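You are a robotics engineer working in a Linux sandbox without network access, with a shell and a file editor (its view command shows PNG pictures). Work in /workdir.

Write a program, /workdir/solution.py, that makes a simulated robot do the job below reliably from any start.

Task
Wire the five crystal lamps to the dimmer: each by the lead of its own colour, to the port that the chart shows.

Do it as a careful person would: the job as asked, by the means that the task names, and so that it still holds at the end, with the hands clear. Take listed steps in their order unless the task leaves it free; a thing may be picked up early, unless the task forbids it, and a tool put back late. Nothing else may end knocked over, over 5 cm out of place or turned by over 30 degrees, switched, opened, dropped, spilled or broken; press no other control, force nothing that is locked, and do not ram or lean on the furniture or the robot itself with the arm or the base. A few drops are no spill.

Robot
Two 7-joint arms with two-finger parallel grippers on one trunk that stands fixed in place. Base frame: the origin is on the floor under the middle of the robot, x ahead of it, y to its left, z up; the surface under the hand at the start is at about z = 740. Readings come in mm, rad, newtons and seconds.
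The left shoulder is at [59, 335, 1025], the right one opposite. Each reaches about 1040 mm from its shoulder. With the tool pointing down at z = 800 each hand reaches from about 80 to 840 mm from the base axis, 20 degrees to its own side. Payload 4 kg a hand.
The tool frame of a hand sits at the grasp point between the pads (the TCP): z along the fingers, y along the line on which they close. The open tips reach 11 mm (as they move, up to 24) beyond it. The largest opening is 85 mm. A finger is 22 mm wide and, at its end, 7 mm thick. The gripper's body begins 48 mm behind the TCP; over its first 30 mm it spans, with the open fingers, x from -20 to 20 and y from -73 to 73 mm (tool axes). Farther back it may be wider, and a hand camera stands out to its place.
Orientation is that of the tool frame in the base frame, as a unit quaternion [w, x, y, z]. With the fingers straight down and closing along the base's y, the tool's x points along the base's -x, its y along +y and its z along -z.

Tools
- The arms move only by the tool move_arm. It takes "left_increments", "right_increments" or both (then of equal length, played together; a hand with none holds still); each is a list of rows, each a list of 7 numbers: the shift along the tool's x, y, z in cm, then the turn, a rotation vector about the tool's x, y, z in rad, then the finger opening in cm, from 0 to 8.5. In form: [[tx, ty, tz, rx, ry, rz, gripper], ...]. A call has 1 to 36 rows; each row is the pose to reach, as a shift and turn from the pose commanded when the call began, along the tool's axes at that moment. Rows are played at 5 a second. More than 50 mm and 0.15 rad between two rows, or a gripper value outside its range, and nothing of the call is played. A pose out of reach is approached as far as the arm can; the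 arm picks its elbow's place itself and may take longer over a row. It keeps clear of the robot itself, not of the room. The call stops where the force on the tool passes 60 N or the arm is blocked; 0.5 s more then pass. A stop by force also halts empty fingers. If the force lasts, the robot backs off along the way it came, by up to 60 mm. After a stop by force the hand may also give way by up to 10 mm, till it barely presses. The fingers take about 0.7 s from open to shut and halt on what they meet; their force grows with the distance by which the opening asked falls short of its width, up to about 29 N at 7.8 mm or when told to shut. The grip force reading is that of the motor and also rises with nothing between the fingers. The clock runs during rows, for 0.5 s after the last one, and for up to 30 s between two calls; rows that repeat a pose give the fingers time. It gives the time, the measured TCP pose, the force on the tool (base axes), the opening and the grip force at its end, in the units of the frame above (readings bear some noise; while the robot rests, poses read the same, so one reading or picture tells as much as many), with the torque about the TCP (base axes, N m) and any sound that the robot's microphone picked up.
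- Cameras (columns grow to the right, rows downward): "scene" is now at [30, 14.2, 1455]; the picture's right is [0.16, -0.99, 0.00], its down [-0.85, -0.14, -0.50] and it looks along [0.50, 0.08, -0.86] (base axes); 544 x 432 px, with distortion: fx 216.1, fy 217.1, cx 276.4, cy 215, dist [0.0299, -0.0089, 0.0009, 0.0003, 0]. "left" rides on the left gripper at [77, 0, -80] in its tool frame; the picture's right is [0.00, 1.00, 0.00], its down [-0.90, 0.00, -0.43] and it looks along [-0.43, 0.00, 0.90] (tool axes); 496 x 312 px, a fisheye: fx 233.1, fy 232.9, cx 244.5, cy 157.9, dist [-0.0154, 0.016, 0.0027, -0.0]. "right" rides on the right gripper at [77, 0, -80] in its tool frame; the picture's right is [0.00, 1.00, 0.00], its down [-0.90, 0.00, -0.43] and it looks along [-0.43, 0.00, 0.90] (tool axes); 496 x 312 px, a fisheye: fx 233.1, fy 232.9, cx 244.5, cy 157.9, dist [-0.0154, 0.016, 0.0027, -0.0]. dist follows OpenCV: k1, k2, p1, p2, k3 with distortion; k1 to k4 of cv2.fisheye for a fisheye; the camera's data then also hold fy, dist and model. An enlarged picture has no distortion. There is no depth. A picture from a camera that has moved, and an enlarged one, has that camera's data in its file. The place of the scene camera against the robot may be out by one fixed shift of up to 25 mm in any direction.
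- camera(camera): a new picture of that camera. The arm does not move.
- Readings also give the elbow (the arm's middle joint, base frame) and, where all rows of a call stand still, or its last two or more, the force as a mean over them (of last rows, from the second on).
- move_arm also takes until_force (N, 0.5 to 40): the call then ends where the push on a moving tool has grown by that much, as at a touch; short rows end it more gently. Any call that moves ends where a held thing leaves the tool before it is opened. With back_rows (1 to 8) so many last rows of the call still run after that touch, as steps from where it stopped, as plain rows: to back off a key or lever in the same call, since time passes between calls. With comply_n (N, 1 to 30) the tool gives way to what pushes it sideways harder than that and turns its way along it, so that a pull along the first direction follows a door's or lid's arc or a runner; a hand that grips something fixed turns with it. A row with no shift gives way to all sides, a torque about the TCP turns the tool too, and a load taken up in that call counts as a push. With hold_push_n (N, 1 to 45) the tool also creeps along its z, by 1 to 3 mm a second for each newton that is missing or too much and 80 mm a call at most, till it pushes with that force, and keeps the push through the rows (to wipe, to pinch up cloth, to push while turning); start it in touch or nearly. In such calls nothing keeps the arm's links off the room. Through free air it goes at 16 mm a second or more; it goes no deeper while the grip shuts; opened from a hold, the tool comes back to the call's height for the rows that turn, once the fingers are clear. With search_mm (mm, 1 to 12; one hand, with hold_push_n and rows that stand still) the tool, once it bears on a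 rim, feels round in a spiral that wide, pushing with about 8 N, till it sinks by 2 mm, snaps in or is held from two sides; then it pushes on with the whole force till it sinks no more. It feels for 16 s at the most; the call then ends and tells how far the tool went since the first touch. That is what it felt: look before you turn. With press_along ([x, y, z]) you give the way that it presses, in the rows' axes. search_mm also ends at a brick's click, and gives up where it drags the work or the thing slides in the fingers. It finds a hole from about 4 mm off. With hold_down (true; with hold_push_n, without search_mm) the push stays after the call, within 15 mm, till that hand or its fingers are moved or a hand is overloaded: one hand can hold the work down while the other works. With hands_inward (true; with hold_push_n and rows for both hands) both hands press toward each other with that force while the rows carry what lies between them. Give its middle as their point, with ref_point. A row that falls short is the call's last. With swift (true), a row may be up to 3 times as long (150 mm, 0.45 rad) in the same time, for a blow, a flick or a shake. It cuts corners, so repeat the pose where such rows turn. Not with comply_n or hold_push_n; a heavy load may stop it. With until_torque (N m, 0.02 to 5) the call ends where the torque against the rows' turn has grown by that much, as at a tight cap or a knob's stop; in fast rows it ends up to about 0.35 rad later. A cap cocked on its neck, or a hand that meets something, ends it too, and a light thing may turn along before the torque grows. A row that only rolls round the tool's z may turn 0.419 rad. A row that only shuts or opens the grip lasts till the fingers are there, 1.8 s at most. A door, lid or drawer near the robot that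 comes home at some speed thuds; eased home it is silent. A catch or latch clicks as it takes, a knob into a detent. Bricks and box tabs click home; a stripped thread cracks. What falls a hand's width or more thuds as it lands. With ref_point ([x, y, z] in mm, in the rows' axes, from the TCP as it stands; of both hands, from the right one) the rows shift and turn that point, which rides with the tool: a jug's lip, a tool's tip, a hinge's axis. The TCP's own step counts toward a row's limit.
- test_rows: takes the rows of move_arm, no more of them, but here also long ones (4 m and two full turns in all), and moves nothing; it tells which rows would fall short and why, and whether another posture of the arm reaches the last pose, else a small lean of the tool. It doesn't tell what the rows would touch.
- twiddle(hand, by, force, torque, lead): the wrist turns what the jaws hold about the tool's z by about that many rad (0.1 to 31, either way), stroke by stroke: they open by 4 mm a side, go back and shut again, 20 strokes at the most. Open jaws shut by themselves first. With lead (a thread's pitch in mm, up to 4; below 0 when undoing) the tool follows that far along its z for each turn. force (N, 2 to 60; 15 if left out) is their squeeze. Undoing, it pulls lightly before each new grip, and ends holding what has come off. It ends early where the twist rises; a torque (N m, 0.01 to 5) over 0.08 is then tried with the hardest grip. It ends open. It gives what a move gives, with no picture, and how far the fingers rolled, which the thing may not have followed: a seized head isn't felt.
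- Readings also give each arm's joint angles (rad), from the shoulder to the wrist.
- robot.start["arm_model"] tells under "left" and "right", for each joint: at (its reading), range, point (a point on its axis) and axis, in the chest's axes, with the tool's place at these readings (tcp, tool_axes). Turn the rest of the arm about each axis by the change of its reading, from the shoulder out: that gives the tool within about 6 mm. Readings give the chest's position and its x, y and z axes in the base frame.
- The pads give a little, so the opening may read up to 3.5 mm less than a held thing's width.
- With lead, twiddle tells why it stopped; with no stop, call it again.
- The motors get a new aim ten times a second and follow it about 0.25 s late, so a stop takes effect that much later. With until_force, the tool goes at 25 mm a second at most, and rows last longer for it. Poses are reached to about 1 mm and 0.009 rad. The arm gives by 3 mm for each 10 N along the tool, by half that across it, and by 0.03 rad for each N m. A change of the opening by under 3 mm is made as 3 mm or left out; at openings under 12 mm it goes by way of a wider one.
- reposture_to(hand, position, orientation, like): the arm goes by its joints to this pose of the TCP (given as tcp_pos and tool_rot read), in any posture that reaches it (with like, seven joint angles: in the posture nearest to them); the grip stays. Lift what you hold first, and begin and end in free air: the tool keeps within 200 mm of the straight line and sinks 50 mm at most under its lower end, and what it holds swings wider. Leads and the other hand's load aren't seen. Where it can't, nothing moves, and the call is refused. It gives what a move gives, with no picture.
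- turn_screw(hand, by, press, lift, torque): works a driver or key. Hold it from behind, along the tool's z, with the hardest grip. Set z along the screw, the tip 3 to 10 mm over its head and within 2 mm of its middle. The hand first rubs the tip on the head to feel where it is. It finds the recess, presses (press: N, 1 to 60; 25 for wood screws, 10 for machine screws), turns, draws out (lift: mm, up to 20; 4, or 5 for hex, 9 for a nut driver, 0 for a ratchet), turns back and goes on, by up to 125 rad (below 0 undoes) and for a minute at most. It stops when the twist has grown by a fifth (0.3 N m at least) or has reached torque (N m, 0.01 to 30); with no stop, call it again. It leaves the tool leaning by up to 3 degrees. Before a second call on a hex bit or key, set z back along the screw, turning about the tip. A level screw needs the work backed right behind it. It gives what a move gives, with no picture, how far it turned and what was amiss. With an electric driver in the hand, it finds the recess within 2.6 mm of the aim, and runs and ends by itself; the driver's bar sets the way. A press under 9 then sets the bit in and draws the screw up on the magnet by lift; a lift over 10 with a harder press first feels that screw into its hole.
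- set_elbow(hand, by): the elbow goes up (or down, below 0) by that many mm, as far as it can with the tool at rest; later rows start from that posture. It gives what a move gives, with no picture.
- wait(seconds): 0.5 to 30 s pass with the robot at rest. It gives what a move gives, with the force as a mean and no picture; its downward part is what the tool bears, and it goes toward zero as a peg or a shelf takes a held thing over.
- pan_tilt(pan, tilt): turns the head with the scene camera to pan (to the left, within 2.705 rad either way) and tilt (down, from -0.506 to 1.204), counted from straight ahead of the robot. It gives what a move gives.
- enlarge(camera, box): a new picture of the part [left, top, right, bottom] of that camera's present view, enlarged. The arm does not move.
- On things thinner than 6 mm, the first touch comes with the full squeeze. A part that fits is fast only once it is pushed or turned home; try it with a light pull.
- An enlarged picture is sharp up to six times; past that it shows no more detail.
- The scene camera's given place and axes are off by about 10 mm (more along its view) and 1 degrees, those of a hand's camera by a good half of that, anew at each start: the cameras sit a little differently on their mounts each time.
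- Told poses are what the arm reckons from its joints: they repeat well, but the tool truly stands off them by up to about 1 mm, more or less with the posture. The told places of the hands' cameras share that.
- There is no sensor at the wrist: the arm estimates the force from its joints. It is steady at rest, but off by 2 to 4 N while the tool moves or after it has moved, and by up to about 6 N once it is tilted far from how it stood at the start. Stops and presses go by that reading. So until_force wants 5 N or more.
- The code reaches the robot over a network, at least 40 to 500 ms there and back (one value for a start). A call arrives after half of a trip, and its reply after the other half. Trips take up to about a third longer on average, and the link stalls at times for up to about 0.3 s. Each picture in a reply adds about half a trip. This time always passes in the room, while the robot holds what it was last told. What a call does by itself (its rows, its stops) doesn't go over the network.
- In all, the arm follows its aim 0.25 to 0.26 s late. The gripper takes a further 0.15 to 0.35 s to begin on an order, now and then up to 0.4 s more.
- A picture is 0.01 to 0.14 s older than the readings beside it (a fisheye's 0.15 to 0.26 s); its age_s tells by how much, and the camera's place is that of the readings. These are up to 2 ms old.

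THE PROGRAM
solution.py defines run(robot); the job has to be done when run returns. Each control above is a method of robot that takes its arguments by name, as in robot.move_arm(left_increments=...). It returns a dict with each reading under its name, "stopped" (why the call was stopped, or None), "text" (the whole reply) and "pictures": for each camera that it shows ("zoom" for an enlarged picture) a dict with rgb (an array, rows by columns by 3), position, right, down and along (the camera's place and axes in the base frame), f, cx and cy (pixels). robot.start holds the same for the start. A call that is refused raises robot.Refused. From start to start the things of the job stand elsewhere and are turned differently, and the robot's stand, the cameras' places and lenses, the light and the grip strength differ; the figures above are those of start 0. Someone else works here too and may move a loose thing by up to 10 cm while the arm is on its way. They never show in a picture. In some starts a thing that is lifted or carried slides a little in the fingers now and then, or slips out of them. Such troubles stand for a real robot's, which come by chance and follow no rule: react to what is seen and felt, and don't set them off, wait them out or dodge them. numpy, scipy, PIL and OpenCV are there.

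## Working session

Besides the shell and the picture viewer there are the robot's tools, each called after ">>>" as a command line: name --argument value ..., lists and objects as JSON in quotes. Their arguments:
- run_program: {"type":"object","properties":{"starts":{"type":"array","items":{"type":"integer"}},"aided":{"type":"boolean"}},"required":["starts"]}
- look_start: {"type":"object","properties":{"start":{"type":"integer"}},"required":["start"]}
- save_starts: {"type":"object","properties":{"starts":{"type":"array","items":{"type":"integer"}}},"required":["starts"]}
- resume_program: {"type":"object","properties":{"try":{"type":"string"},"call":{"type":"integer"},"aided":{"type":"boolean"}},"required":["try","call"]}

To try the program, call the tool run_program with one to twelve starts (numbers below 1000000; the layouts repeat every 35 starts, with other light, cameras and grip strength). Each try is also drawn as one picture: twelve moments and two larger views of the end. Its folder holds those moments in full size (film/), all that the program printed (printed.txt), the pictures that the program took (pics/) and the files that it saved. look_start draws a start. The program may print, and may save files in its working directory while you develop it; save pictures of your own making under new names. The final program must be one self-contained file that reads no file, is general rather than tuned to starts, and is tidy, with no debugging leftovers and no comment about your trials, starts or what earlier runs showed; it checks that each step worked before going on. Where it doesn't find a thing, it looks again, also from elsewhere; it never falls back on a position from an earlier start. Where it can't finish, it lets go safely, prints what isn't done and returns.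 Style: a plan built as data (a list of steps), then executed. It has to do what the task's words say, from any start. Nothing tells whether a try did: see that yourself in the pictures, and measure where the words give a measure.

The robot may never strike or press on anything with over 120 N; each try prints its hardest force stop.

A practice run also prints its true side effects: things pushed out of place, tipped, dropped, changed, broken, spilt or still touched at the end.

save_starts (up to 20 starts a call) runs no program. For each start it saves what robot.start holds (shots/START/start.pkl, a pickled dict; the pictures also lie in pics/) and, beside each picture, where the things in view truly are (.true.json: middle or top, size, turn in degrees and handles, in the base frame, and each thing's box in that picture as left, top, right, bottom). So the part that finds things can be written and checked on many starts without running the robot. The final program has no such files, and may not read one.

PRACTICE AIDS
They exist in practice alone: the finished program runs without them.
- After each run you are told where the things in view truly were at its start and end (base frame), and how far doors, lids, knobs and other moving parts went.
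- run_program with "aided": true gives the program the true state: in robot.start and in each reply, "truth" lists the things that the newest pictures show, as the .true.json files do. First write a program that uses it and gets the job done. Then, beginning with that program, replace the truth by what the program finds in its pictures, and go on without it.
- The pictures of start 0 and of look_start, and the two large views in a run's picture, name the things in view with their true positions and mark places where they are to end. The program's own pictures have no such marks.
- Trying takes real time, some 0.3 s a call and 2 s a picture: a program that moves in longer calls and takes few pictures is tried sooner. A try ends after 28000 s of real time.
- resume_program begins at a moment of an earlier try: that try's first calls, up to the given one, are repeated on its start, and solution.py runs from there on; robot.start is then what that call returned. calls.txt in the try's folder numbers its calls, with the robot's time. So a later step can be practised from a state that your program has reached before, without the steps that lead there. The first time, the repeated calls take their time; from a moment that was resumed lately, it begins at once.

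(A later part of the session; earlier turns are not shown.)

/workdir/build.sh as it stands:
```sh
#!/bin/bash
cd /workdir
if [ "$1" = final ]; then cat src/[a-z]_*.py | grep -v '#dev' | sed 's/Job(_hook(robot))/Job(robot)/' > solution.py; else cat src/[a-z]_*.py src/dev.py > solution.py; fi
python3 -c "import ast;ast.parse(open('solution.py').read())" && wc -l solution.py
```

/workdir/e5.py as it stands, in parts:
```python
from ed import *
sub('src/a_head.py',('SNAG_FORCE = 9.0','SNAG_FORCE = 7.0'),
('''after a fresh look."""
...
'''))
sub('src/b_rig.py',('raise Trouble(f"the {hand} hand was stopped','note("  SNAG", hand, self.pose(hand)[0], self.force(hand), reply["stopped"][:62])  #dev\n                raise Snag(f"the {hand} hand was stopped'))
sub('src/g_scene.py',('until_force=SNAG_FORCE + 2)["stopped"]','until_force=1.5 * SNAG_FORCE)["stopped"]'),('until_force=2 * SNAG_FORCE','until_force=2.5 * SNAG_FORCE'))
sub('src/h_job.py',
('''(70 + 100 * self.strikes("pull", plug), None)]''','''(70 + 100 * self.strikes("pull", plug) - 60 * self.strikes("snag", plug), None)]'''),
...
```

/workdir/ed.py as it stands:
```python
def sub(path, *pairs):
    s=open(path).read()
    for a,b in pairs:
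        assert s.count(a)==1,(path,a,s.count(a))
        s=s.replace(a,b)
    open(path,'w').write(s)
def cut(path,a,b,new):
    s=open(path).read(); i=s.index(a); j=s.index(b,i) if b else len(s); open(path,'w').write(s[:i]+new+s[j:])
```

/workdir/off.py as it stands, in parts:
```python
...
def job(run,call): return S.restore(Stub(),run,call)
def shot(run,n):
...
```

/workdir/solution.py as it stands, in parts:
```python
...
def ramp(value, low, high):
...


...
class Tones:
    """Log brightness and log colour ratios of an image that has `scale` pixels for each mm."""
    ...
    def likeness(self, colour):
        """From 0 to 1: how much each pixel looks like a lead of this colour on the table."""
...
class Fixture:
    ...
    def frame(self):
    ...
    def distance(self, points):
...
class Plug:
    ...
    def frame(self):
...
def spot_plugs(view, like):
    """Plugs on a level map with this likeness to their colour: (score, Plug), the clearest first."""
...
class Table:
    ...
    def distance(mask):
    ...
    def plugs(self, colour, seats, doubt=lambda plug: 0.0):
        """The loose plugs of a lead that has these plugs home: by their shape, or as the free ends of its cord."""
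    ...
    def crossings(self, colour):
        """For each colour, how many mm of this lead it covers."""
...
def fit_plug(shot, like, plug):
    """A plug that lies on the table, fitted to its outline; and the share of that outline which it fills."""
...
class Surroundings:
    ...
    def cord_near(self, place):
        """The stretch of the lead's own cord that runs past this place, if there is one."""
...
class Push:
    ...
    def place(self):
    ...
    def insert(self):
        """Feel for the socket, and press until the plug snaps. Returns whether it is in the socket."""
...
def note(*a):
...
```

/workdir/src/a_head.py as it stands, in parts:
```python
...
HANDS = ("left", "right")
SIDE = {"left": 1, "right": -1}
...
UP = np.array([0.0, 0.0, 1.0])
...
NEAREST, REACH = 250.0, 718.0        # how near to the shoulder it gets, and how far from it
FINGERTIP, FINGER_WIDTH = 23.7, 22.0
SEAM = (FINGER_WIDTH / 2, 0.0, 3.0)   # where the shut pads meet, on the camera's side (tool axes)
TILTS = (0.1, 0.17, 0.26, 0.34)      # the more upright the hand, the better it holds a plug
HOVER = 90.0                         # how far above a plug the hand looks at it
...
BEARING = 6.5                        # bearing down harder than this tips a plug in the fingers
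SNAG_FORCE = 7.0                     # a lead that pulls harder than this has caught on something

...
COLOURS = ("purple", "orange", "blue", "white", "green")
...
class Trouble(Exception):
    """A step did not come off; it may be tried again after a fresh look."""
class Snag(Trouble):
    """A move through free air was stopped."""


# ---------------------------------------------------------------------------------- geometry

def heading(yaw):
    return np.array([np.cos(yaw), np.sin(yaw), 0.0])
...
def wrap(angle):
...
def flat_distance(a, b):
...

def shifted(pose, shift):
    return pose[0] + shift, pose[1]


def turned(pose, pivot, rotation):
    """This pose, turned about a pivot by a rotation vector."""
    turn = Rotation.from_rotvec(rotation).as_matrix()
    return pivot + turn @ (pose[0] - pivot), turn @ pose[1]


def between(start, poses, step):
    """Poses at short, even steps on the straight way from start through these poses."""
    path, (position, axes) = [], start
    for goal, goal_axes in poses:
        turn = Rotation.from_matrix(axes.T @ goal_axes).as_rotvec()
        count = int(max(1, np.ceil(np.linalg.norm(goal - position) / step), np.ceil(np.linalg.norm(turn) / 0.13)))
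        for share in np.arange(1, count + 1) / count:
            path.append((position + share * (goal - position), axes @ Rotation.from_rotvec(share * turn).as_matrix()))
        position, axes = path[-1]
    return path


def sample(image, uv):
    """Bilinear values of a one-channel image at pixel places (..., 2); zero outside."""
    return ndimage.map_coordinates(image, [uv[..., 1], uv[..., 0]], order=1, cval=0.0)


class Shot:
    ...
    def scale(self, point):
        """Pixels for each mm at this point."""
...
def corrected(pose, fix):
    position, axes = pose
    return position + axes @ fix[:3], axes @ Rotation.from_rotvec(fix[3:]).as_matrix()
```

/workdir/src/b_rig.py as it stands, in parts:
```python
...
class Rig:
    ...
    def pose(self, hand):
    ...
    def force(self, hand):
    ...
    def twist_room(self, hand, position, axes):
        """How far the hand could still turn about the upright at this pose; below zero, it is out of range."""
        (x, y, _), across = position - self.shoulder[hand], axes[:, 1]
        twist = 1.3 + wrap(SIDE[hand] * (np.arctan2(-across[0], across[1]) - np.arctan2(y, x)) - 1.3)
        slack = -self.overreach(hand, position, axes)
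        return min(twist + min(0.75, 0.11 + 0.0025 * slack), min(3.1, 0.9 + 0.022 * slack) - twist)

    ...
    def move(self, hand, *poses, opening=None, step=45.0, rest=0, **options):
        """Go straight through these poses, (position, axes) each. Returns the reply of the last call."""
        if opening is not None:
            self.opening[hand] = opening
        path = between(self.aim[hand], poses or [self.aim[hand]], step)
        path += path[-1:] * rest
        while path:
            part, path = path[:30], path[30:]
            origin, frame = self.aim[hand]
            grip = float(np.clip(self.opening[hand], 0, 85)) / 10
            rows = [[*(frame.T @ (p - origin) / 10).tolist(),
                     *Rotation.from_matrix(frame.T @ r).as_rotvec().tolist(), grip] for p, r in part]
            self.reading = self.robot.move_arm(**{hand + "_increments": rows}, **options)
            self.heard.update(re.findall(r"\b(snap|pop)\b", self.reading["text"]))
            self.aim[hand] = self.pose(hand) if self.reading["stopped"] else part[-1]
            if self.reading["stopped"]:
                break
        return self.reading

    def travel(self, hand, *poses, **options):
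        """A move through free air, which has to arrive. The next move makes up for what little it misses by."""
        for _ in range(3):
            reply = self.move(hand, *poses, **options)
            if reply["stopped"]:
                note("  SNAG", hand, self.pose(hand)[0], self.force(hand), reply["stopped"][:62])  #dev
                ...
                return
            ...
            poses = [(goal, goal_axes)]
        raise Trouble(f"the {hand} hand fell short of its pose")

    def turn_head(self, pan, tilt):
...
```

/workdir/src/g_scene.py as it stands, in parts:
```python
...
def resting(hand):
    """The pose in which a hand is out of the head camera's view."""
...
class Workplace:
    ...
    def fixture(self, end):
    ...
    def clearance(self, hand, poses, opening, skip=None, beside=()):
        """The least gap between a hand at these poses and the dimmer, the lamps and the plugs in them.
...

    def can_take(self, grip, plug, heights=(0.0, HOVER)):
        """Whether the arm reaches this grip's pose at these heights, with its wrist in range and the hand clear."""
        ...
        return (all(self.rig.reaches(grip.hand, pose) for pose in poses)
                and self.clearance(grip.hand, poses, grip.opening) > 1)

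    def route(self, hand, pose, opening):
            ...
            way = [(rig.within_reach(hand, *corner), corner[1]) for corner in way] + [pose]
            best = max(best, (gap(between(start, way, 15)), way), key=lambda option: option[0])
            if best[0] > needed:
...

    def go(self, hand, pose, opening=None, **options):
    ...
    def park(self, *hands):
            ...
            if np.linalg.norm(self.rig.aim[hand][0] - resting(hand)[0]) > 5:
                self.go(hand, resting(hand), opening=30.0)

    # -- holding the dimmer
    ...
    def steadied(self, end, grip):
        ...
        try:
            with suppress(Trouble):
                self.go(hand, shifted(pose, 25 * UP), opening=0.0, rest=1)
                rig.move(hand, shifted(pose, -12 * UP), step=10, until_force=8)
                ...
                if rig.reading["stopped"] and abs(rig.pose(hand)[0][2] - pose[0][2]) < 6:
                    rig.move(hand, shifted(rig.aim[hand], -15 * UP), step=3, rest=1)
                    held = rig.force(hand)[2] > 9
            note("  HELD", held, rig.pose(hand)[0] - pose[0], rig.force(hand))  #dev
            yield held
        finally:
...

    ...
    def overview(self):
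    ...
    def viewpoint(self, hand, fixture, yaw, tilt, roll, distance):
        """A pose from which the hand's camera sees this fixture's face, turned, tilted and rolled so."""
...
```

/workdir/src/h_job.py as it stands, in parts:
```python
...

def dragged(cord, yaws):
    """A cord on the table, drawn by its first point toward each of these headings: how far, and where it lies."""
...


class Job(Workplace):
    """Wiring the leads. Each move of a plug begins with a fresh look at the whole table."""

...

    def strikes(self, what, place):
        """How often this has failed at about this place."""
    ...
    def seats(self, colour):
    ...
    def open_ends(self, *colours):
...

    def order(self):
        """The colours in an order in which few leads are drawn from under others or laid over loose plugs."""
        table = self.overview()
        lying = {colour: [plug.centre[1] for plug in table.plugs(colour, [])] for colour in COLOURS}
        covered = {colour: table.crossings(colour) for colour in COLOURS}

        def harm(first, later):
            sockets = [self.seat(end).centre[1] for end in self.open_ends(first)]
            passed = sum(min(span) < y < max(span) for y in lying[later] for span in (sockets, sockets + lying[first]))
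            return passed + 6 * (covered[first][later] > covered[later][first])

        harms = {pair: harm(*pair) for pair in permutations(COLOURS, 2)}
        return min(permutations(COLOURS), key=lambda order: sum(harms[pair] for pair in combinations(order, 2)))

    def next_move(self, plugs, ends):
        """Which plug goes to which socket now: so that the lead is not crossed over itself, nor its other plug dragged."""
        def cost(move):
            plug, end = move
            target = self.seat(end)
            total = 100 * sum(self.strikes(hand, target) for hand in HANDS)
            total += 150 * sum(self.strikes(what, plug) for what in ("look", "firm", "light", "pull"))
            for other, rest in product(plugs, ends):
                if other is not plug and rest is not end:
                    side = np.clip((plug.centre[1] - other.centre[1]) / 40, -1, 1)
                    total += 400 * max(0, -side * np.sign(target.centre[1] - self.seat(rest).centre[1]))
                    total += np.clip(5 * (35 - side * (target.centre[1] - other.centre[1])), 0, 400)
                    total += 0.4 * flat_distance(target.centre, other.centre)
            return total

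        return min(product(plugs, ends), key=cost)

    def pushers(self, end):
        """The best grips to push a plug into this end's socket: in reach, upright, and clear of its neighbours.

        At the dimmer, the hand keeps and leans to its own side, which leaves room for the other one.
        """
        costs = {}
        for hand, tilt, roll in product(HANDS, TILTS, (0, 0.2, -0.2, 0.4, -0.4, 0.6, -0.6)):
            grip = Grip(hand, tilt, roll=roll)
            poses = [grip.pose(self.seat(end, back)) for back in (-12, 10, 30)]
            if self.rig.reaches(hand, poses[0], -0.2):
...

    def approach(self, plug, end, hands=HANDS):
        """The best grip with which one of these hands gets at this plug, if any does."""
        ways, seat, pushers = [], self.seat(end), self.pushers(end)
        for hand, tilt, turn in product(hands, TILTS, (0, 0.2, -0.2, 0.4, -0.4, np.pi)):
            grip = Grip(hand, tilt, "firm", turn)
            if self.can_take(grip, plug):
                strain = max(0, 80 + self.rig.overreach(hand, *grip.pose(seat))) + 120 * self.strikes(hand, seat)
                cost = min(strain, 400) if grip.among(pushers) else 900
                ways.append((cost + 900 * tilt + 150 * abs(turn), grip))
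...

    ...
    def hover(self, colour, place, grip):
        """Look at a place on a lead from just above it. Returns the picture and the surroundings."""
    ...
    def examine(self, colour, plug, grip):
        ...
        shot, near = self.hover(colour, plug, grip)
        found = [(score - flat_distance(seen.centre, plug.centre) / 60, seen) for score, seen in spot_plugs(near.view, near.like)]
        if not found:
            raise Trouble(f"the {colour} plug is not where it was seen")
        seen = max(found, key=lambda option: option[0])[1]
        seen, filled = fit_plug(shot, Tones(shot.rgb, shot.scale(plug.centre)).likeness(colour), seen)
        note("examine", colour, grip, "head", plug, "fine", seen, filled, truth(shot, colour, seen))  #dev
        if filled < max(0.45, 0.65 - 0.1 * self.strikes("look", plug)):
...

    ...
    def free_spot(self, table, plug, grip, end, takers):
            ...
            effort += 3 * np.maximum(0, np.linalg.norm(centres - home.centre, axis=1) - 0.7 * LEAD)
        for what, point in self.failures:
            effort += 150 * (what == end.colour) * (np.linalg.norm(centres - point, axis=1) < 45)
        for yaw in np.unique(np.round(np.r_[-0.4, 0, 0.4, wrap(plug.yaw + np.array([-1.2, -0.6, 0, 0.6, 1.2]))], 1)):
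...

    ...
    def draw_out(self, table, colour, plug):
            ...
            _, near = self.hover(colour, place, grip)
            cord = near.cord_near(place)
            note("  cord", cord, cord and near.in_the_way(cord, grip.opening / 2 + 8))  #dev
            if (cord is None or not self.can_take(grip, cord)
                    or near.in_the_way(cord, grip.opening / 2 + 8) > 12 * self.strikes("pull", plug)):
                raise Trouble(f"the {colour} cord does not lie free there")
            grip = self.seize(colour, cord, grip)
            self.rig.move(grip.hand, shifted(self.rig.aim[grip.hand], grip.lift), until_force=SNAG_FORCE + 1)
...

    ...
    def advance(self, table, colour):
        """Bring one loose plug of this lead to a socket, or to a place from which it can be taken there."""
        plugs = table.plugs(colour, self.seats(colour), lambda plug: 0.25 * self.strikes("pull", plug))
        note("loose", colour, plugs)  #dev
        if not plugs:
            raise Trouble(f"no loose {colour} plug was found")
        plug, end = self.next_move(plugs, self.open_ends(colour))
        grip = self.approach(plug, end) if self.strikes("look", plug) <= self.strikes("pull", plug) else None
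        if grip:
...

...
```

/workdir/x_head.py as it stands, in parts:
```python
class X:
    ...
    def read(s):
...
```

View /workdir/v/a.png

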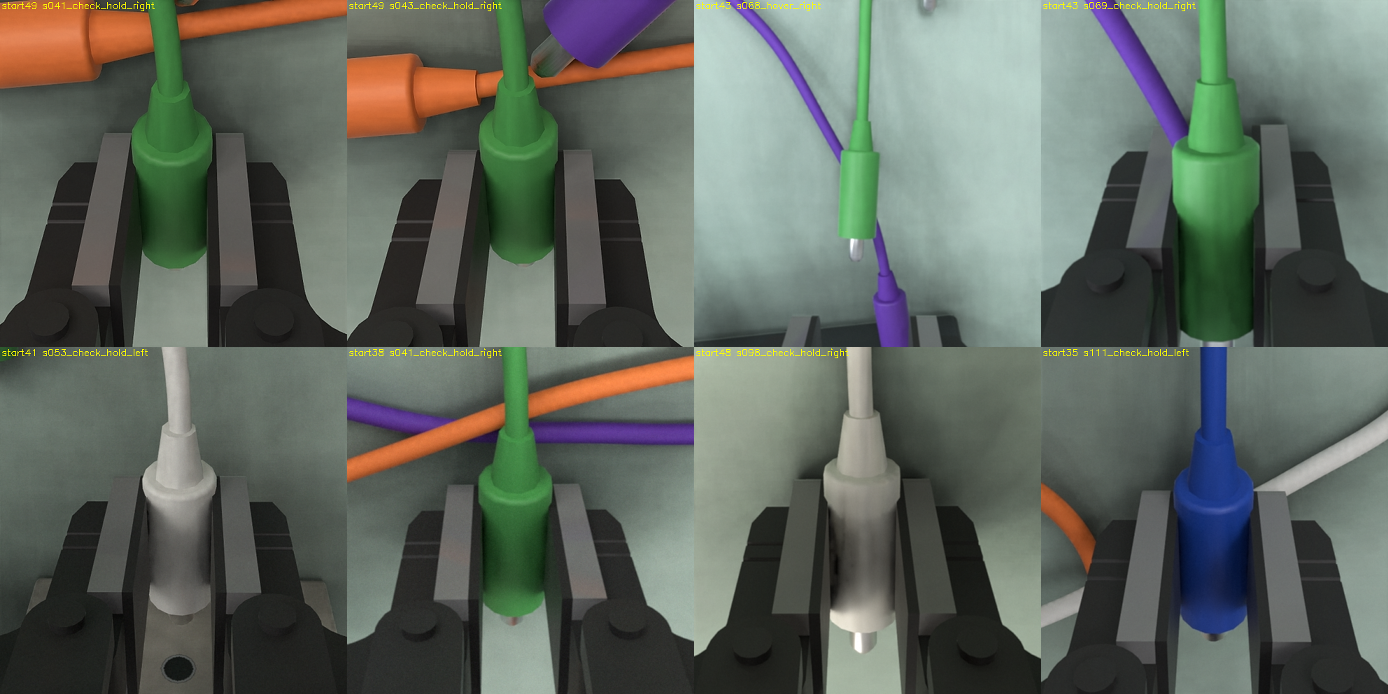

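```bash
cd /workdir; cat > /tmp/e.py <<'EOF'
from ed import *
sub("src/a_head.py",
("FINGERTIP, FINGER_WIDTH = 23.7, 22.0\n", "POSTURE = (-0.67, 0.15, -0.26, 1.76, 0.04, 1.24, 2.79)    # an arm at rest, with room for its wrist to turn outward\nFINGERTIP, FINGER_WIDTH = 23.7, 22.0\n"),
("SNAG_FORCE = 7.0 ", "STEADYING = 28.0                     # how hard the free hand presses the dimmer onto the table\nSNAG_FORCE = 7.0 "),
('''    """A move through free air was stopped."""
''', '''    """A move through free air was stopped."""


class Short(Trouble):
    """An arm could not get to its pose."""
'''))
cut("src/a_head.py", "def between(", "def sample(", '''def hand_yaw(hand, axes):
    """The heading of a hand, counted so that it does not jump within the range of its wrist."""
    return SIDE[hand] * (1.1 + wrap(SIDE[hand] * np.arctan2(-axes[0, 1], axes[1, 1]) - 1.1))


def between(hand, start, poses, step):
    """Poses at short, even steps from start through these poses. The hand turns the way its wrist allows."""
    path, (position, axes) = [], start
    for goal, goal_axes in poses:
        swing = (hand_yaw(hand, goal_axes) - hand_yaw(hand, axes)) * UP
        lean = Rotation.from_matrix(axes.T @ turning(-swing) @ goal_axes).as_rotvec()
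        count = np.ceil(max(1, np.linalg.norm(goal - position) / step, (abs(swing[2]) + np.linalg.norm(lean)) / 0.13))
        for share in np.arange(1, count + 1) / count:
            path.append((position + share * (goal - position), turning(share * swing) @ axes @ turning(share * lean)))
        position, axes = path[-1]
    return path


''')
sub("src/a_head.py",
('''def shifted(pose, shift):''', '''def turning(rotation):
    return Rotation.from_rotvec(rotation).as_matrix()


def shifted(pose, shift):'''),
('''    turn = Rotation.from_rotvec(rotation).as_matrix()
    return pivot + turn @ (pose[0] - pivot), turn @ pose[1]''', '''    return pivot + turning(rotation) @ (pose[0] - pivot), turning(rotation) @ pose[1]'''),
("axes @ Rotation.from_rotvec(fix[3:]).as_matrix()", "axes @ turning(fix[3:])"))
sub("src/b_rig.py",
('''        (x, y, _), across = position - self.shoulder[hand], axes[:, 1]
        twist = 1.3 + wrap(SIDE[hand] * (np.arctan2(-across[0], across[1]) - np.arctan2(y, x)) - 1.3)
''', '''        x, y, _ = position - self.shoulder[hand]
        twist = SIDE[hand] * (hand_yaw(hand, axes) - np.arctan2(y, x))
'''),
("between(self.aim[hand], poses or", "between(hand, self.aim[hand], poses or"),
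("part, path = path[:30], path[30:]", "part, path = path[:23], path[23:]"),
('raise Trouble(f"the {hand} hand fell short of its pose")\n', '''raise Short(f"the {hand} hand fell short of its pose")

    def unwind(self, hand, pose):
        """If this arm is high enough and not in its usual posture, bring it to that at this pose."""
        if self.pose(hand)[0][2] > 970 and np.abs(np.subtract(self.reading[hand + "_joint angles"], POSTURE)).max() > 1.2:
            note("UNWIND", hand, self.reading[hand + "_joint angles"])  #dev
            x, y, z, w = Rotation.from_matrix(pose[1]).as_quat().tolist()
            self.reading = self.robot.reposture_to(hand=hand, position=pose[0].tolist(), orientation=[w, x, y, z],
                                                   like=list(POSTURE))
            self.aim[hand] = self.pose(hand)
'''))
sub("src/g_scene.py",
("gap(between(start, way, 15))", "gap(between(hand, start, way, 15))"),
('''                self.go(hand, resting(hand), opening=30.0)
''', '''                with suppress(Short):
                    self.go(hand, resting(hand), opening=30.0)
            self.rig.unwind(hand, resting(hand))
'''),
("    def can_take(self, grip, plug, heights=(0.0, HOVER)):", "    def can_take(self, grip, plug, heights=(0.0, HOVER), gap=1.0):"),
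("and self.clearance(grip.hand, poses, grip.opening) > 1)", "and self.clearance(grip.hand, poses, grip.opening) > gap)"),
('''                    rig.move(hand, shifted(rig.aim[hand], -15 * UP), step=3, rest=1)
''', '''                    rig.move(hand, shifted(rig.aim[hand], -15 * UP), step=3, rest=1)
                    more = 15 * np.clip(STEADYING / max(rig.force(hand)[2], 1.0) - 1, 0, 0.9)
                    rig.move(hand, shifted(rig.aim[hand], -more * UP), step=3, rest=1)
'''),
("            with suppress(Trouble):\n                self.go(hand, pose, opening=0.0, rest=1)", "            with suppress(Short):\n                self.go(hand, pose, opening=0.0, rest=1)"),
("            with suppress(Trouble):\n                self.go(hand, self.viewpoint(", "            with suppress(Short):\n                self.go(hand, self.viewpoint("))
cut("src/h_job.py", "    def order(self):", "    def pushers(self", '''    def order(self):
        """The colours in an order in which few leads are drawn from under others or laid over loose plugs.

        A lead would hook round one that it need not cross, if just one of its plugs came to lie in that one's loop.
        """
        table = self.overview()
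        lying = {colour: [plug.centre[1] for plug in table.plugs(colour, [])] for colour in COLOURS}
        sockets = {colour: [self.seat(end).centre[1] for end in self.open_ends(colour)] for colour in COLOURS}
        covered = {colour: table.crossings(colour) for colour in COLOURS}

        def depths(ys, span):
            return np.minimum(np.subtract(ys, min(span)), np.subtract(max(span), ys))

        def harm(first, later):
            span = sockets[first]
            passed = sum((depths(lying[later], way) > 0).sum() for way in (span, span + lying[first]))
            inside = ramp(depths(lying[later], span), -20, 60)
            hooked = np.ptp(inside) if len(inside) and (depths(sockets[later], span) > 0).sum() != 1 else 0.0
            return passed + 3 * hooked + 6 * (covered[first][later] > covered[later][first])

        harms = {pair: harm(*pair) for pair in permutations(COLOURS, 2)}
        return min(permutations(COLOURS), key=lambda order: sum(harms[pair] for pair in combinations(order, 2)))

    def next_move(self, plugs, ends, covered):
        """Which plug goes to which socket now: so that the lead is not crossed over itself or its other plug.

        The short way goes first, which drags nothing; but for a covered lead the long way, which draws it free.
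        """
        def cost(move):
            plug, end = move
            target = self.seat(end)
            total = 100 * sum(self.strikes(hand, target) for hand in HANDS)
            total += 150 * sum(self.strikes(what, plug) for what in PICKING)
            for other, rest in product(plugs, ends):
                if other is not plug and rest is not end:
                    side = np.clip((plug.centre[1] - other.centre[1]) / 40, -1, 1)
                    total += 400 * max(0, -side * np.sign(target.centre[1] - self.seat(rest).centre[1]))
                    total += np.clip(5 * (35 - side * (target.centre[1] - other.centre[1])), 0, 400)
                    total += (-0.3 if covered else 0.4) * flat_distance(target.centre, other.centre)
                    total += 300 * shadow(target, other.centre)
            return total

        return min(product(plugs, ends), key=cost)

''')
sub("src/h_job.py",
('''class Job(Workplace):''', '''def shadow(seat, points):
    """From 0 to 1: how much a plug at this seat, with its cord, would be in the way of gripping at these points."""
    ahead, left = np.moveaxis((points - seat.centre) @ seat.frame[:2].T, -1, 0)
    return ramp(ahead, -130, -80) * ramp(abs(left), 70, 40)


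class Job(Workplace):'''),
('''        """The best grip with which one of these hands gets at this plug, if any does."""
        ways, seat, pushers = [], self.seat(end), self.pushers(end)
''', '''        """The best grip with which one of these hands gets at this plug, if any does.

        Where drawing the plug out has failed, the hand may come close enough to brush the plugs beside it.
        """
        ways, seat, pushers = [], self.seat(end), self.pushers(end)
        gap = -4.0 if self.strikes("pull", plug) else 1.0
'''),
("            if self.can_take(grip, plug):\n                strain", "            if self.can_take(grip, plug, gap=gap):\n                strain"),
('''        found = [(score - flat_distance(seen.centre, plug.centre) / 60, seen) for score, seen in spot_plugs(near.view, near.like)]
        if not found:
            raise Trouble(f"the {colour} plug is not where it was seen")
        seen = max(found, key=lambda option: option[0])[1]
        seen, filled = fit_plug(shot, Tones(shot.rgb, shot.scale(plug.centre)).likeness(colour), seen)
''', '''        like, found = Tones(shot.rgb, shot.scale(plug.centre)).likeness(colour), []
        for score, rough in spot_plugs(near.view, near.like)[:3]:
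            seen, filled = fit_plug(shot, like, rough)
            if flat_distance(seen.centre, rough.centre) < 12 and seen.axis @ rough.axis > 0.7:
                found.append((score + filled - flat_distance(seen.centre, plug.centre) / 60, seen, filled))
        if not found:
            raise Trouble(f"the {colour} plug is not where it was seen")
        _, seen, filled = max(found, key=lambda option: option[0])
'''),
('''        for what, point in self.failures:
''', '''        if takers:
            effort += 2 * np.maximum(0, centres[:, 0] - 570)
            effort += 3 * np.maximum(0, 110 - np.min([fixture.distance(centres) for fixture in self.fixtures], 0))
            effort += 200 * sum(shadow(self.seat(other), centres) for other in self.ends if other.colour == end.colour)
        for what, point in self.failures:
'''),
('''            cord = near.cord_near(place)
''', '''            cord = near.cord_near(place)
            if cord and flat_distance(cord.centre, place.centre) > 9 and self.can_take(grip, cord):
                # The cord arches up here. From right above, its height does not mislead.
                _, near = self.hover(colour, cord, grip)
                cord = near.cord_near(cord)
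'''),
('''        plugs = table.plugs(colour, self.seats(colour), lambda plug: 0.25 * self.strikes("pull", plug))
''', '''        plugs = table.plugs(colour, self.seats(colour),
                            lambda plug: 0.13 * sum(self.strikes(what, plug) for what in PICKING))
'''),
('''        plug, end = self.next_move(plugs, self.open_ends(colour))
''', '''        covered = any(length > 2 and self.seats(other) for other, length in table.crossings(colour).items()
                      if other != colour)
        plug, end = self.next_move(plugs, self.open_ends(colour), covered)
'''),
('''def dragged(cord, yaws):''', '''PICKING = ("look", "firm", "light", "pull")    # the ways in which getting at a plug can fail


def dragged(cord, yaws):'''))
EOF
python3 /tmp/e.py && ./build.sh && grep -n "between(" solution.py; cat > /tmp/t.py <<'EOF'
import sys; sys.path.insert(0,'/workdir')
from off import *
import re
for d in sorted(glob.glob('/workdir/runs/04[34]_start*')):
    r=os.path.basename(d); L=[l.split() for l in open(d+'/log.txt') if 'STATE' in l]
    if not L: continue
    old=list(dict.fromkeys(l[-1][:2] for l in L))
    j=job(r,int(L[0][0][1:])); n=int(L[0][1][1:])
    t=table(j,r,n); j.overview=lambda: t
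    print(r,' '.join(old),'->',' '.join(c[:2] for c in j.order()))
EOF
python3 /tmp/t.py
```

```text
2049 solution.py
110:def between(hand, start, poses, step):
244:        path = between(hand, self.aim[hand], poses or [self.aim[hand]], step)
1181:            best = max(best, (gap(between(hand, start, way, 15)), way), key=lambda option: option[0])
043_start37 pu or wh gr bl -> pu or gr wh bl
043_start38 gr pu bl or wh -> gr pu bl or wh
043_start39 gr pu or bl wh -> gr pu or bl wh
043_start40 pu or wh gr bl -> pu wh gr bl or
043_start42 gr or wh pu bl -> gr or wh pu bl
043_start51 pu gr or wh bl -> pu gr or wh bl
043_start52 pu or wh gr bl -> pu or wh gr bl
044_start35 pu or wh gr bl -> pu or wh gr bl
044_start36 gr or wh pu bl -> gr pu or wh bl
044_start41 or wh pu gr bl -> or wh pu gr bl
044_start43 pu wh gr or bl -> pu gr bl or wh
044_start44 pu or gr bl wh -> pu gr bl or wh
044_start45 gr or wh pu bl -> gr wh pu bl or
044_start46 pu gr or wh bl -> pu gr bl or wh
044_start47 or pu gr bl wh -> or pu gr bl wh
044_start48 pu gr or wh bl -> pu gr or wh bl
044_start49 gr or pu bl wh -> gr pu bl or wh
044_start50 pu or wh gr bl -> pu or gr wh bl
044_start53 pu gr or bl wh -> pu gr bl or wh
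```

```bash
cd /workdir && ./build.sh && wc -l solution.py src/*.py && python -c "import ast;ast.parse(open('solution.py').read())" && ls
```

```text
2049 solution.py
  2049 solution.py
   172 src/a_head.py
   138 src/b_rig.py
   114 src/c_maps.py
   339 src/d_find.py
    66 src/dev.py
   193 src/e_measure.py
   164 src/f_hand.py
   299 src/g_scene.py
   564 src/h_job.py
  4098 total
base.py
build.sh
cal1.py
e1.py
e2.py
e3.py
e4.py
e5.py
ed.py
exp_press.py
fin.py
ld.py
lg.sh
mont.py
o1.txt
o2.txt
off.py
ov.py
pics
pr.py
runs
shots
sm.py
solution.py
src
src_old1
src_old2
src_old3
src_old4
src_old5
st.py
start0
sv.py
t1.py
t10.py
t11.py
t12.py
t13.py
t14.py
t15.py
t16.py
t2.py
t3.py
t4.py
t5.py
t6.py
t7.py
t8.py
t9.py
tv.py
v
x.sh
x_head.py
```

```bash
cd /workdir && cat src/a_head.py src/b_rig.py
```

```text
"""Wire five crystal lamps to a dimmer, each by the lead of its colour, to the port on the chart.

The head camera reads the chart and keeps track of the leads. The hand cameras, calibrated on the
dimmer's ports, measure sockets and plugs. Lengths are in mm, angles in rad, in the base frame.
"""
import re
from contextlib import contextmanager, suppress
from dataclasses import dataclass, replace
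from functools import partial
from itertools import combinations, islice, permutations, product

import cv2
import numpy as np
from scipy import ndimage, sparse
from scipy.optimize import least_squares, linear_sum_assignment, minimize
from scipy.sparse.csgraph import dijkstra
from scipy.spatial import cKDTree
from scipy.spatial.transform import Rotation

HANDS = ("left", "right")
SIDE = {"left": 1, "right": -1}
OTHER = {"left": "right", "right": "left"}
UP = np.array([0.0, 0.0, 1.0])
WRIST = 310.0                        # how far the wrist lies behind the TCP
NEAREST, REACH = 250.0, 718.0        # how near to the shoulder it gets, and how far from it
POSTURE = (-0.67, 0.15, -0.26, 1.76, 0.04, 1.24, 2.79)    # an arm at rest, with room for its wrist to turn outward
FINGERTIP, FINGER_WIDTH = 23.7, 22.0
SEAM = (FINGER_WIDTH / 2, 0.0, 3.0)   # where the shut pads meet, on the camera's side (tool axes)
TILTS = (0.1, 0.17, 0.26, 0.34)      # the more upright the hand, the better it holds a plug
HOVER = 90.0                         # how far above a plug the hand looks at it
CARRY = 60.0                         # how high a plug is carried: loose leads arch up from the table
CAGE = 19.0                          # an opening that frees a plug, but does not let it roll away
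EASED = 11.0                         # an opening that still holds a plug, but lets it be pressed deeper
BEARING = 6.5                        # bearing down harder than this tips a plug in the fingers
STEADYING = 28.0                     # how hard the free hand presses the dimmer onto the table
SNAG_FORCE = 7.0                     # a lead that pulls harder than this has caught on something

# The things of the job.
TABLE = 740.0
SOCKET_Z = TABLE + 30.0
DIMMER_TOP = TABLE + 68.0
PORTS = (1, 2, 3, 4, 5)
PORT_PITCH = 36.0
PLUG_RADIUS = 6.8
PLUG_Z = TABLE + PLUG_RADIUS
BODY, PIN, CONE = 31.0, 9.0, 10.0
SEATED = 16.0                        # from a socket's face to the middle of a plug that is home
LEAD = 545.0                         # the length of a lead with its plugs
COLOURS = ("purple", "orange", "blue", "white", "green")
HUES = {"purple": (0.45, 0.89), "orange": (0.72, -0.69), "blue": (-0.62, 0.78), "green": (-0.68, -0.73)}


class Trouble(Exception):
    """A step did not come off; it may be tried again after a fresh look."""


class Snag(Trouble):
    """A move through free air was stopped."""


class Short(Trouble):
    """An arm could not get to its pose."""


# ---------------------------------------------------------------------------------- geometry

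def heading(yaw):
    return np.array([np.cos(yaw), np.sin(yaw), 0.0])


def leftward(yaw):
    return np.array([-np.sin(yaw), np.cos(yaw), 0.0])


def wrap(angle):
    return (angle + np.pi) % (2 * np.pi) - np.pi


def at_height(point, z):
    return np.array([point[0], point[1], z])


def flat_distance(a, b):
    return float(np.hypot(a[0] - b[0], a[1] - b[1]))


def tool_axes(yaw=0.0, tilt=0.0, roll=0.0):
    """Fingers down and tilted toward the heading yaw, the camera behind them, rolled about that heading."""
    return Rotation.from_euler("ZXY", [yaw, roll, np.pi - tilt]).as_matrix()


def turning(rotation):
    return Rotation.from_rotvec(rotation).as_matrix()


def shifted(pose, shift):
    return pose[0] + shift, pose[1]


def turned(pose, pivot, rotation):
    """This pose, turned about a pivot by a rotation vector."""
    return pivot + turning(rotation) @ (pose[0] - pivot), turning(rotation) @ pose[1]


def hand_yaw(hand, axes):
    """The heading of a hand, counted so that it does not jump within the range of its wrist."""
    return SIDE[hand] * (1.1 + wrap(SIDE[hand] * np.arctan2(-axes[0, 1], axes[1, 1]) - 1.1))


def between(hand, start, poses, step):
    """Poses at short, even steps from start through these poses. The hand turns the way its wrist allows."""
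    path, (position, axes) = [], start
    for goal, goal_axes in poses:
        swing = (hand_yaw(hand, goal_axes) - hand_yaw(hand, axes)) * UP
        lean = Rotation.from_matrix(axes.T @ turning(-swing) @ goal_axes).as_rotvec()
        count = np.ceil(max(1, np.linalg.norm(goal - position) / step, (abs(swing[2]) + np.linalg.norm(lean)) / 0.13))
        for share in np.arange(1, count + 1) / count:
            path.append((position + share * (goal - position), turning(share * swing) @ axes @ turning(share * lean)))
        position, axes = path[-1]
    return path


def sample(image, uv):
    """Bilinear values of a one-channel image at pixel places (..., 2); zero outside."""
    return ndimage.map_coordinates(image, [uv[..., 1], uv[..., 0]], order=1, cval=0.0)


class Shot:
    """A picture without distortion. `fix` corrects the told camera pose: a shift and a turn, in its axes."""

    def __init__(self, picture, fix):
        self.rgb = np.asarray(picture["rgb"])
        self.f = float(picture["f"])
        self.centre = np.array([picture["cx"], picture["cy"]], float)
        self.told = told_pose(picture)
        self.correct(fix)

    def correct(self, fix):
        self.position, self.axes = corrected(self.told, fix)
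        return self

    def project(self, points):
        v = (np.asarray(points, float) - self.position) @ self.axes
        return v[..., :2] / np.maximum(v[..., 2:], 1.0) * self.f + self.centre

    def hit(self, uv, z):
        """Where the rays through these pixels meet the level z."""
        xy = (np.asarray(uv, float) - self.centre) / self.f
        ray = np.concatenate([xy, np.ones_like(xy[..., :1])], -1) @ self.axes.T
        return self.position + ray * (z - self.position[2]) / ray[..., 2:]

    def scale(self, point):
        """Pixels for each mm at this point."""
        return self.f / float((point - self.position) @ self.axes[:, 2])

    def warp(self, points):
        """The picture's colours at a grid of points, and which of these it shows."""
        uv = self.project(points).astype(np.float32)
        height, width = self.rgb.shape[:2]
        shown = (uv > 1).all(-1) & (uv[..., 0] < width - 2) & (uv[..., 1] < height - 2)
        return cv2.remap(self.rgb, uv, None, cv2.INTER_LINEAR, borderMode=cv2.BORDER_REPLICATE), shown


def told_pose(picture):
    axes = np.array([picture["right"], picture["down"], picture["along"]], float).T
    return np.array(picture["position"], float), axes


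def corrected(pose, fix):
    position, axes = pose
    return position + axes @ fix[:3], axes @ turning(fix[3:])


# ---------------------------------------------------------------------------------- the robot

class Rig:
    """Moves to poses in the base frame, and aimed pictures."""

    def __init__(self, robot):
        self.robot = robot
        self.reading = robot.start
        self.lens = robot.start["pictures"]
        self.aim = {hand: self.pose(hand) for hand in HANDS}
        self.opening = {hand: self.width(hand) for hand in HANDS}
        self.fix = {camera: np.zeros(6) for camera in HANDS + ("scene",)}
        self.head = told_pose(self.lens["scene"])
        self.mount, self.shoulder = {}, {}
        self.heard = set()
        chest = np.array(robot.start["chest position"])
        for hand in HANDS:
            (tcp, tool), (position, axes) = self.pose(hand), told_pose(self.lens[hand])
            self.mount[hand] = tool.T @ (position - tcp), tool.T @ axes
            self.shoulder[hand] = chest + robot.start["arm_model"][hand]["point"][1]

    def pose(self, hand):
        w, x, y, z = self.reading[hand + "_tool_rot"]
        return np.array(self.reading[hand + "_tcp_pos"], float), Rotation.from_quat([x, y, z, w]).as_matrix()

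    def width(self, hand):
        return self.reading[hand + "_gripper_width"]

    def force(self, hand):
        return np.array(self.reading[hand + "_force"], float)

    def overreach(self, hand, position, axes):
        """By how much the wrist would lie beyond the arm's comfortable reach."""
        return float(np.linalg.norm(position - WRIST * axes[:, 2] - self.shoulder[hand])) - REACH

    def twist_room(self, hand, position, axes):
        """How far the hand could still turn about the upright at this pose; below zero, it is out of range."""
        x, y, _ = position - self.shoulder[hand]
        twist = SIDE[hand] * (hand_yaw(hand, axes) - np.arctan2(y, x))
        slack = -self.overreach(hand, position, axes)
        return min(twist + min(0.75, 0.11 + 0.0025 * slack), min(3.1, 0.9 + 0.022 * slack) - twist)

    def reaches(self, hand, pose, twist=0.0):
        return NEAREST - REACH <= self.overreach(hand, *pose) <= 0 and self.twist_room(hand, *pose) > twist

    def balls(self, hand, poses, opening):
        """Centres and radii of balls that enclose the hand, its camera and its forearm at all these poses."""
        half, centres = opening / 2, []
        balls = np.array([(0, s * (half + y), z, r) for s in (1, -1) for y, z, r in ((2, 12, 11), (9, -15, 14))]
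                         + [(0, s * (0.4 * half + 30), -45, 22) for s in (1, -1)]
                         + [(77, 0, -90, 28), (0, 0, -85, 42), (0, 0, -130, 46), (0, 0, -190, 52),
                            (0, 0, -250, 56), (0, 0, -WRIST, 58)])
        for position, axes in poses:
            points = position + balls[:, :3] @ axes.T
            forearm = self.shoulder[hand] + 400 * UP - points[-1]
            centres += [points, points[-1] + np.outer((70, 140), forearm / np.linalg.norm(forearm))]
        return np.concatenate(centres), np.tile(np.r_[balls[:, 3], 50, 50], len(poses))

    def within_reach(self, hand, position, axes):
        """This position, drawn in toward the shoulder as far as needed."""
        position = np.array(position, float)
        while self.overreach(hand, position, axes) > 0:
            inward = at_height(self.shoulder[hand] - position, 0.0)
            position += 5 * inward / np.linalg.norm(inward)
        return position

    def move(self, hand, *poses, opening=None, step=45.0, rest=0, **options):
        """Go straight through these poses, (position, axes) each. Returns the reply of the last call."""
        if opening is not None:
            self.opening[hand] = opening
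        path = between(hand, self.aim[hand], poses or [self.aim[hand]], step)
        path += path[-1:] * rest
        while path:
            part, path = path[:23], path[23:]
            origin, frame = self.aim[hand]
            grip = float(np.clip(self.opening[hand], 0, 85)) / 10
            rows = [[*(frame.T @ (p - origin) / 10).tolist(),
                     *Rotation.from_matrix(frame.T @ r).as_rotvec().tolist(), grip] for p, r in part]
            self.reading = self.robot.move_arm(**{hand + "_increments": rows}, **options)
            self.heard.update(re.findall(r"\b(snap|pop)\b", self.reading["text"]))
            self.aim[hand] = self.pose(hand) if self.reading["stopped"] else part[-1]
            if self.reading["stopped"]:
                break
        return self.reading

    def travel(self, hand, *poses, **options):
        """A move through free air, which has to arrive. The next move makes up for what little it misses by."""
        for _ in range(3):
            reply = self.move(hand, *poses, **options)
            if reply["stopped"]:
                note("  SNAG", hand, self.pose(hand)[0], self.force(hand), reply["stopped"][:62])  #dev
                raise Snag(f"the {hand} hand was stopped: {reply['stopped']}")
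            (position, axes), (goal, goal_axes) = self.pose(hand), self.aim[hand]
            self.aim[hand] = position, axes
            if (np.linalg.norm(position - goal) < 3.5
                    and Rotation.from_matrix(axes.T @ goal_axes).magnitude() < 0.03):
                return
            note("  short", hand, position - goal, self.force(hand), reply["text"][-200:].replace("\n", " "))  #dev
            poses = [(goal, goal_axes)]
        raise Short(f"the {hand} hand fell short of its pose")

    def unwind(self, hand, pose):
        """If this arm is high enough and not in its usual posture, bring it to that at this pose."""
        if self.pose(hand)[0][2] > 970 and np.abs(np.subtract(self.reading[hand + "_joint angles"], POSTURE)).max() > 1.2:
            note("UNWIND", hand, self.reading[hand + "_joint angles"])  #dev
            x, y, z, w = Rotation.from_matrix(pose[1]).as_quat().tolist()
            self.reading = self.robot.reposture_to(hand=hand, position=pose[0].tolist(), orientation=[w, x, y, z],
                                                   like=list(POSTURE))
            self.aim[hand] = self.pose(hand)

    def turn_head(self, pan, tilt):
        self.reading = self.robot.pan_tilt(pan=float(pan), tilt=float(tilt))
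        self.head = told_pose(self.robot.camera(camera="scene")["pictures"]["scene"])

    def look(self, camera, points):
        """An enlarged picture that takes in these points."""
        pose, lens = self.head, self.lens[camera]
        if camera != "scene":
            (tcp, tool), (offset, axes) = self.pose(camera), self.mount[camera]
            pose = tcp + tool @ offset, tool @ axes
        position, axes = corrected(pose, self.fix[camera])
        v = (np.asarray(points, float) - position) @ axes
        radius = np.maximum(np.hypot(v[:, 0], v[:, 1]), 1e-6)
        spread = radius / v[:, 2] if camera == "scene" else np.arctan2(radius, v[:, 2])
        uv = v[:, :2] * (lens["f"] * spread / radius)[:, None] + [lens["cx"], lens["cy"]]
        size = np.array(lens["rgb"].shape[1::-1])
        low = np.clip(np.floor(uv.min(0)), 0, size - 40)
        high = np.clip(np.ceil(uv.max(0)), low + 40, size)
        reply = self.robot.enlarge(camera=camera, box=[int(n) for n in (*low, *high)])
        return Shot(reply["pictures"]["zoom"], self.fix[camera])


def block(centre, yaw, along, across, height=(0.0, 0.0)):
    """The corners of a box, given by its spans ahead of, left of and above a point."""
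    return np.array([centre + a * heading(yaw) + b * leftward(yaw) + c * UP
                     for a, b, c in product(along, across, height)])
```

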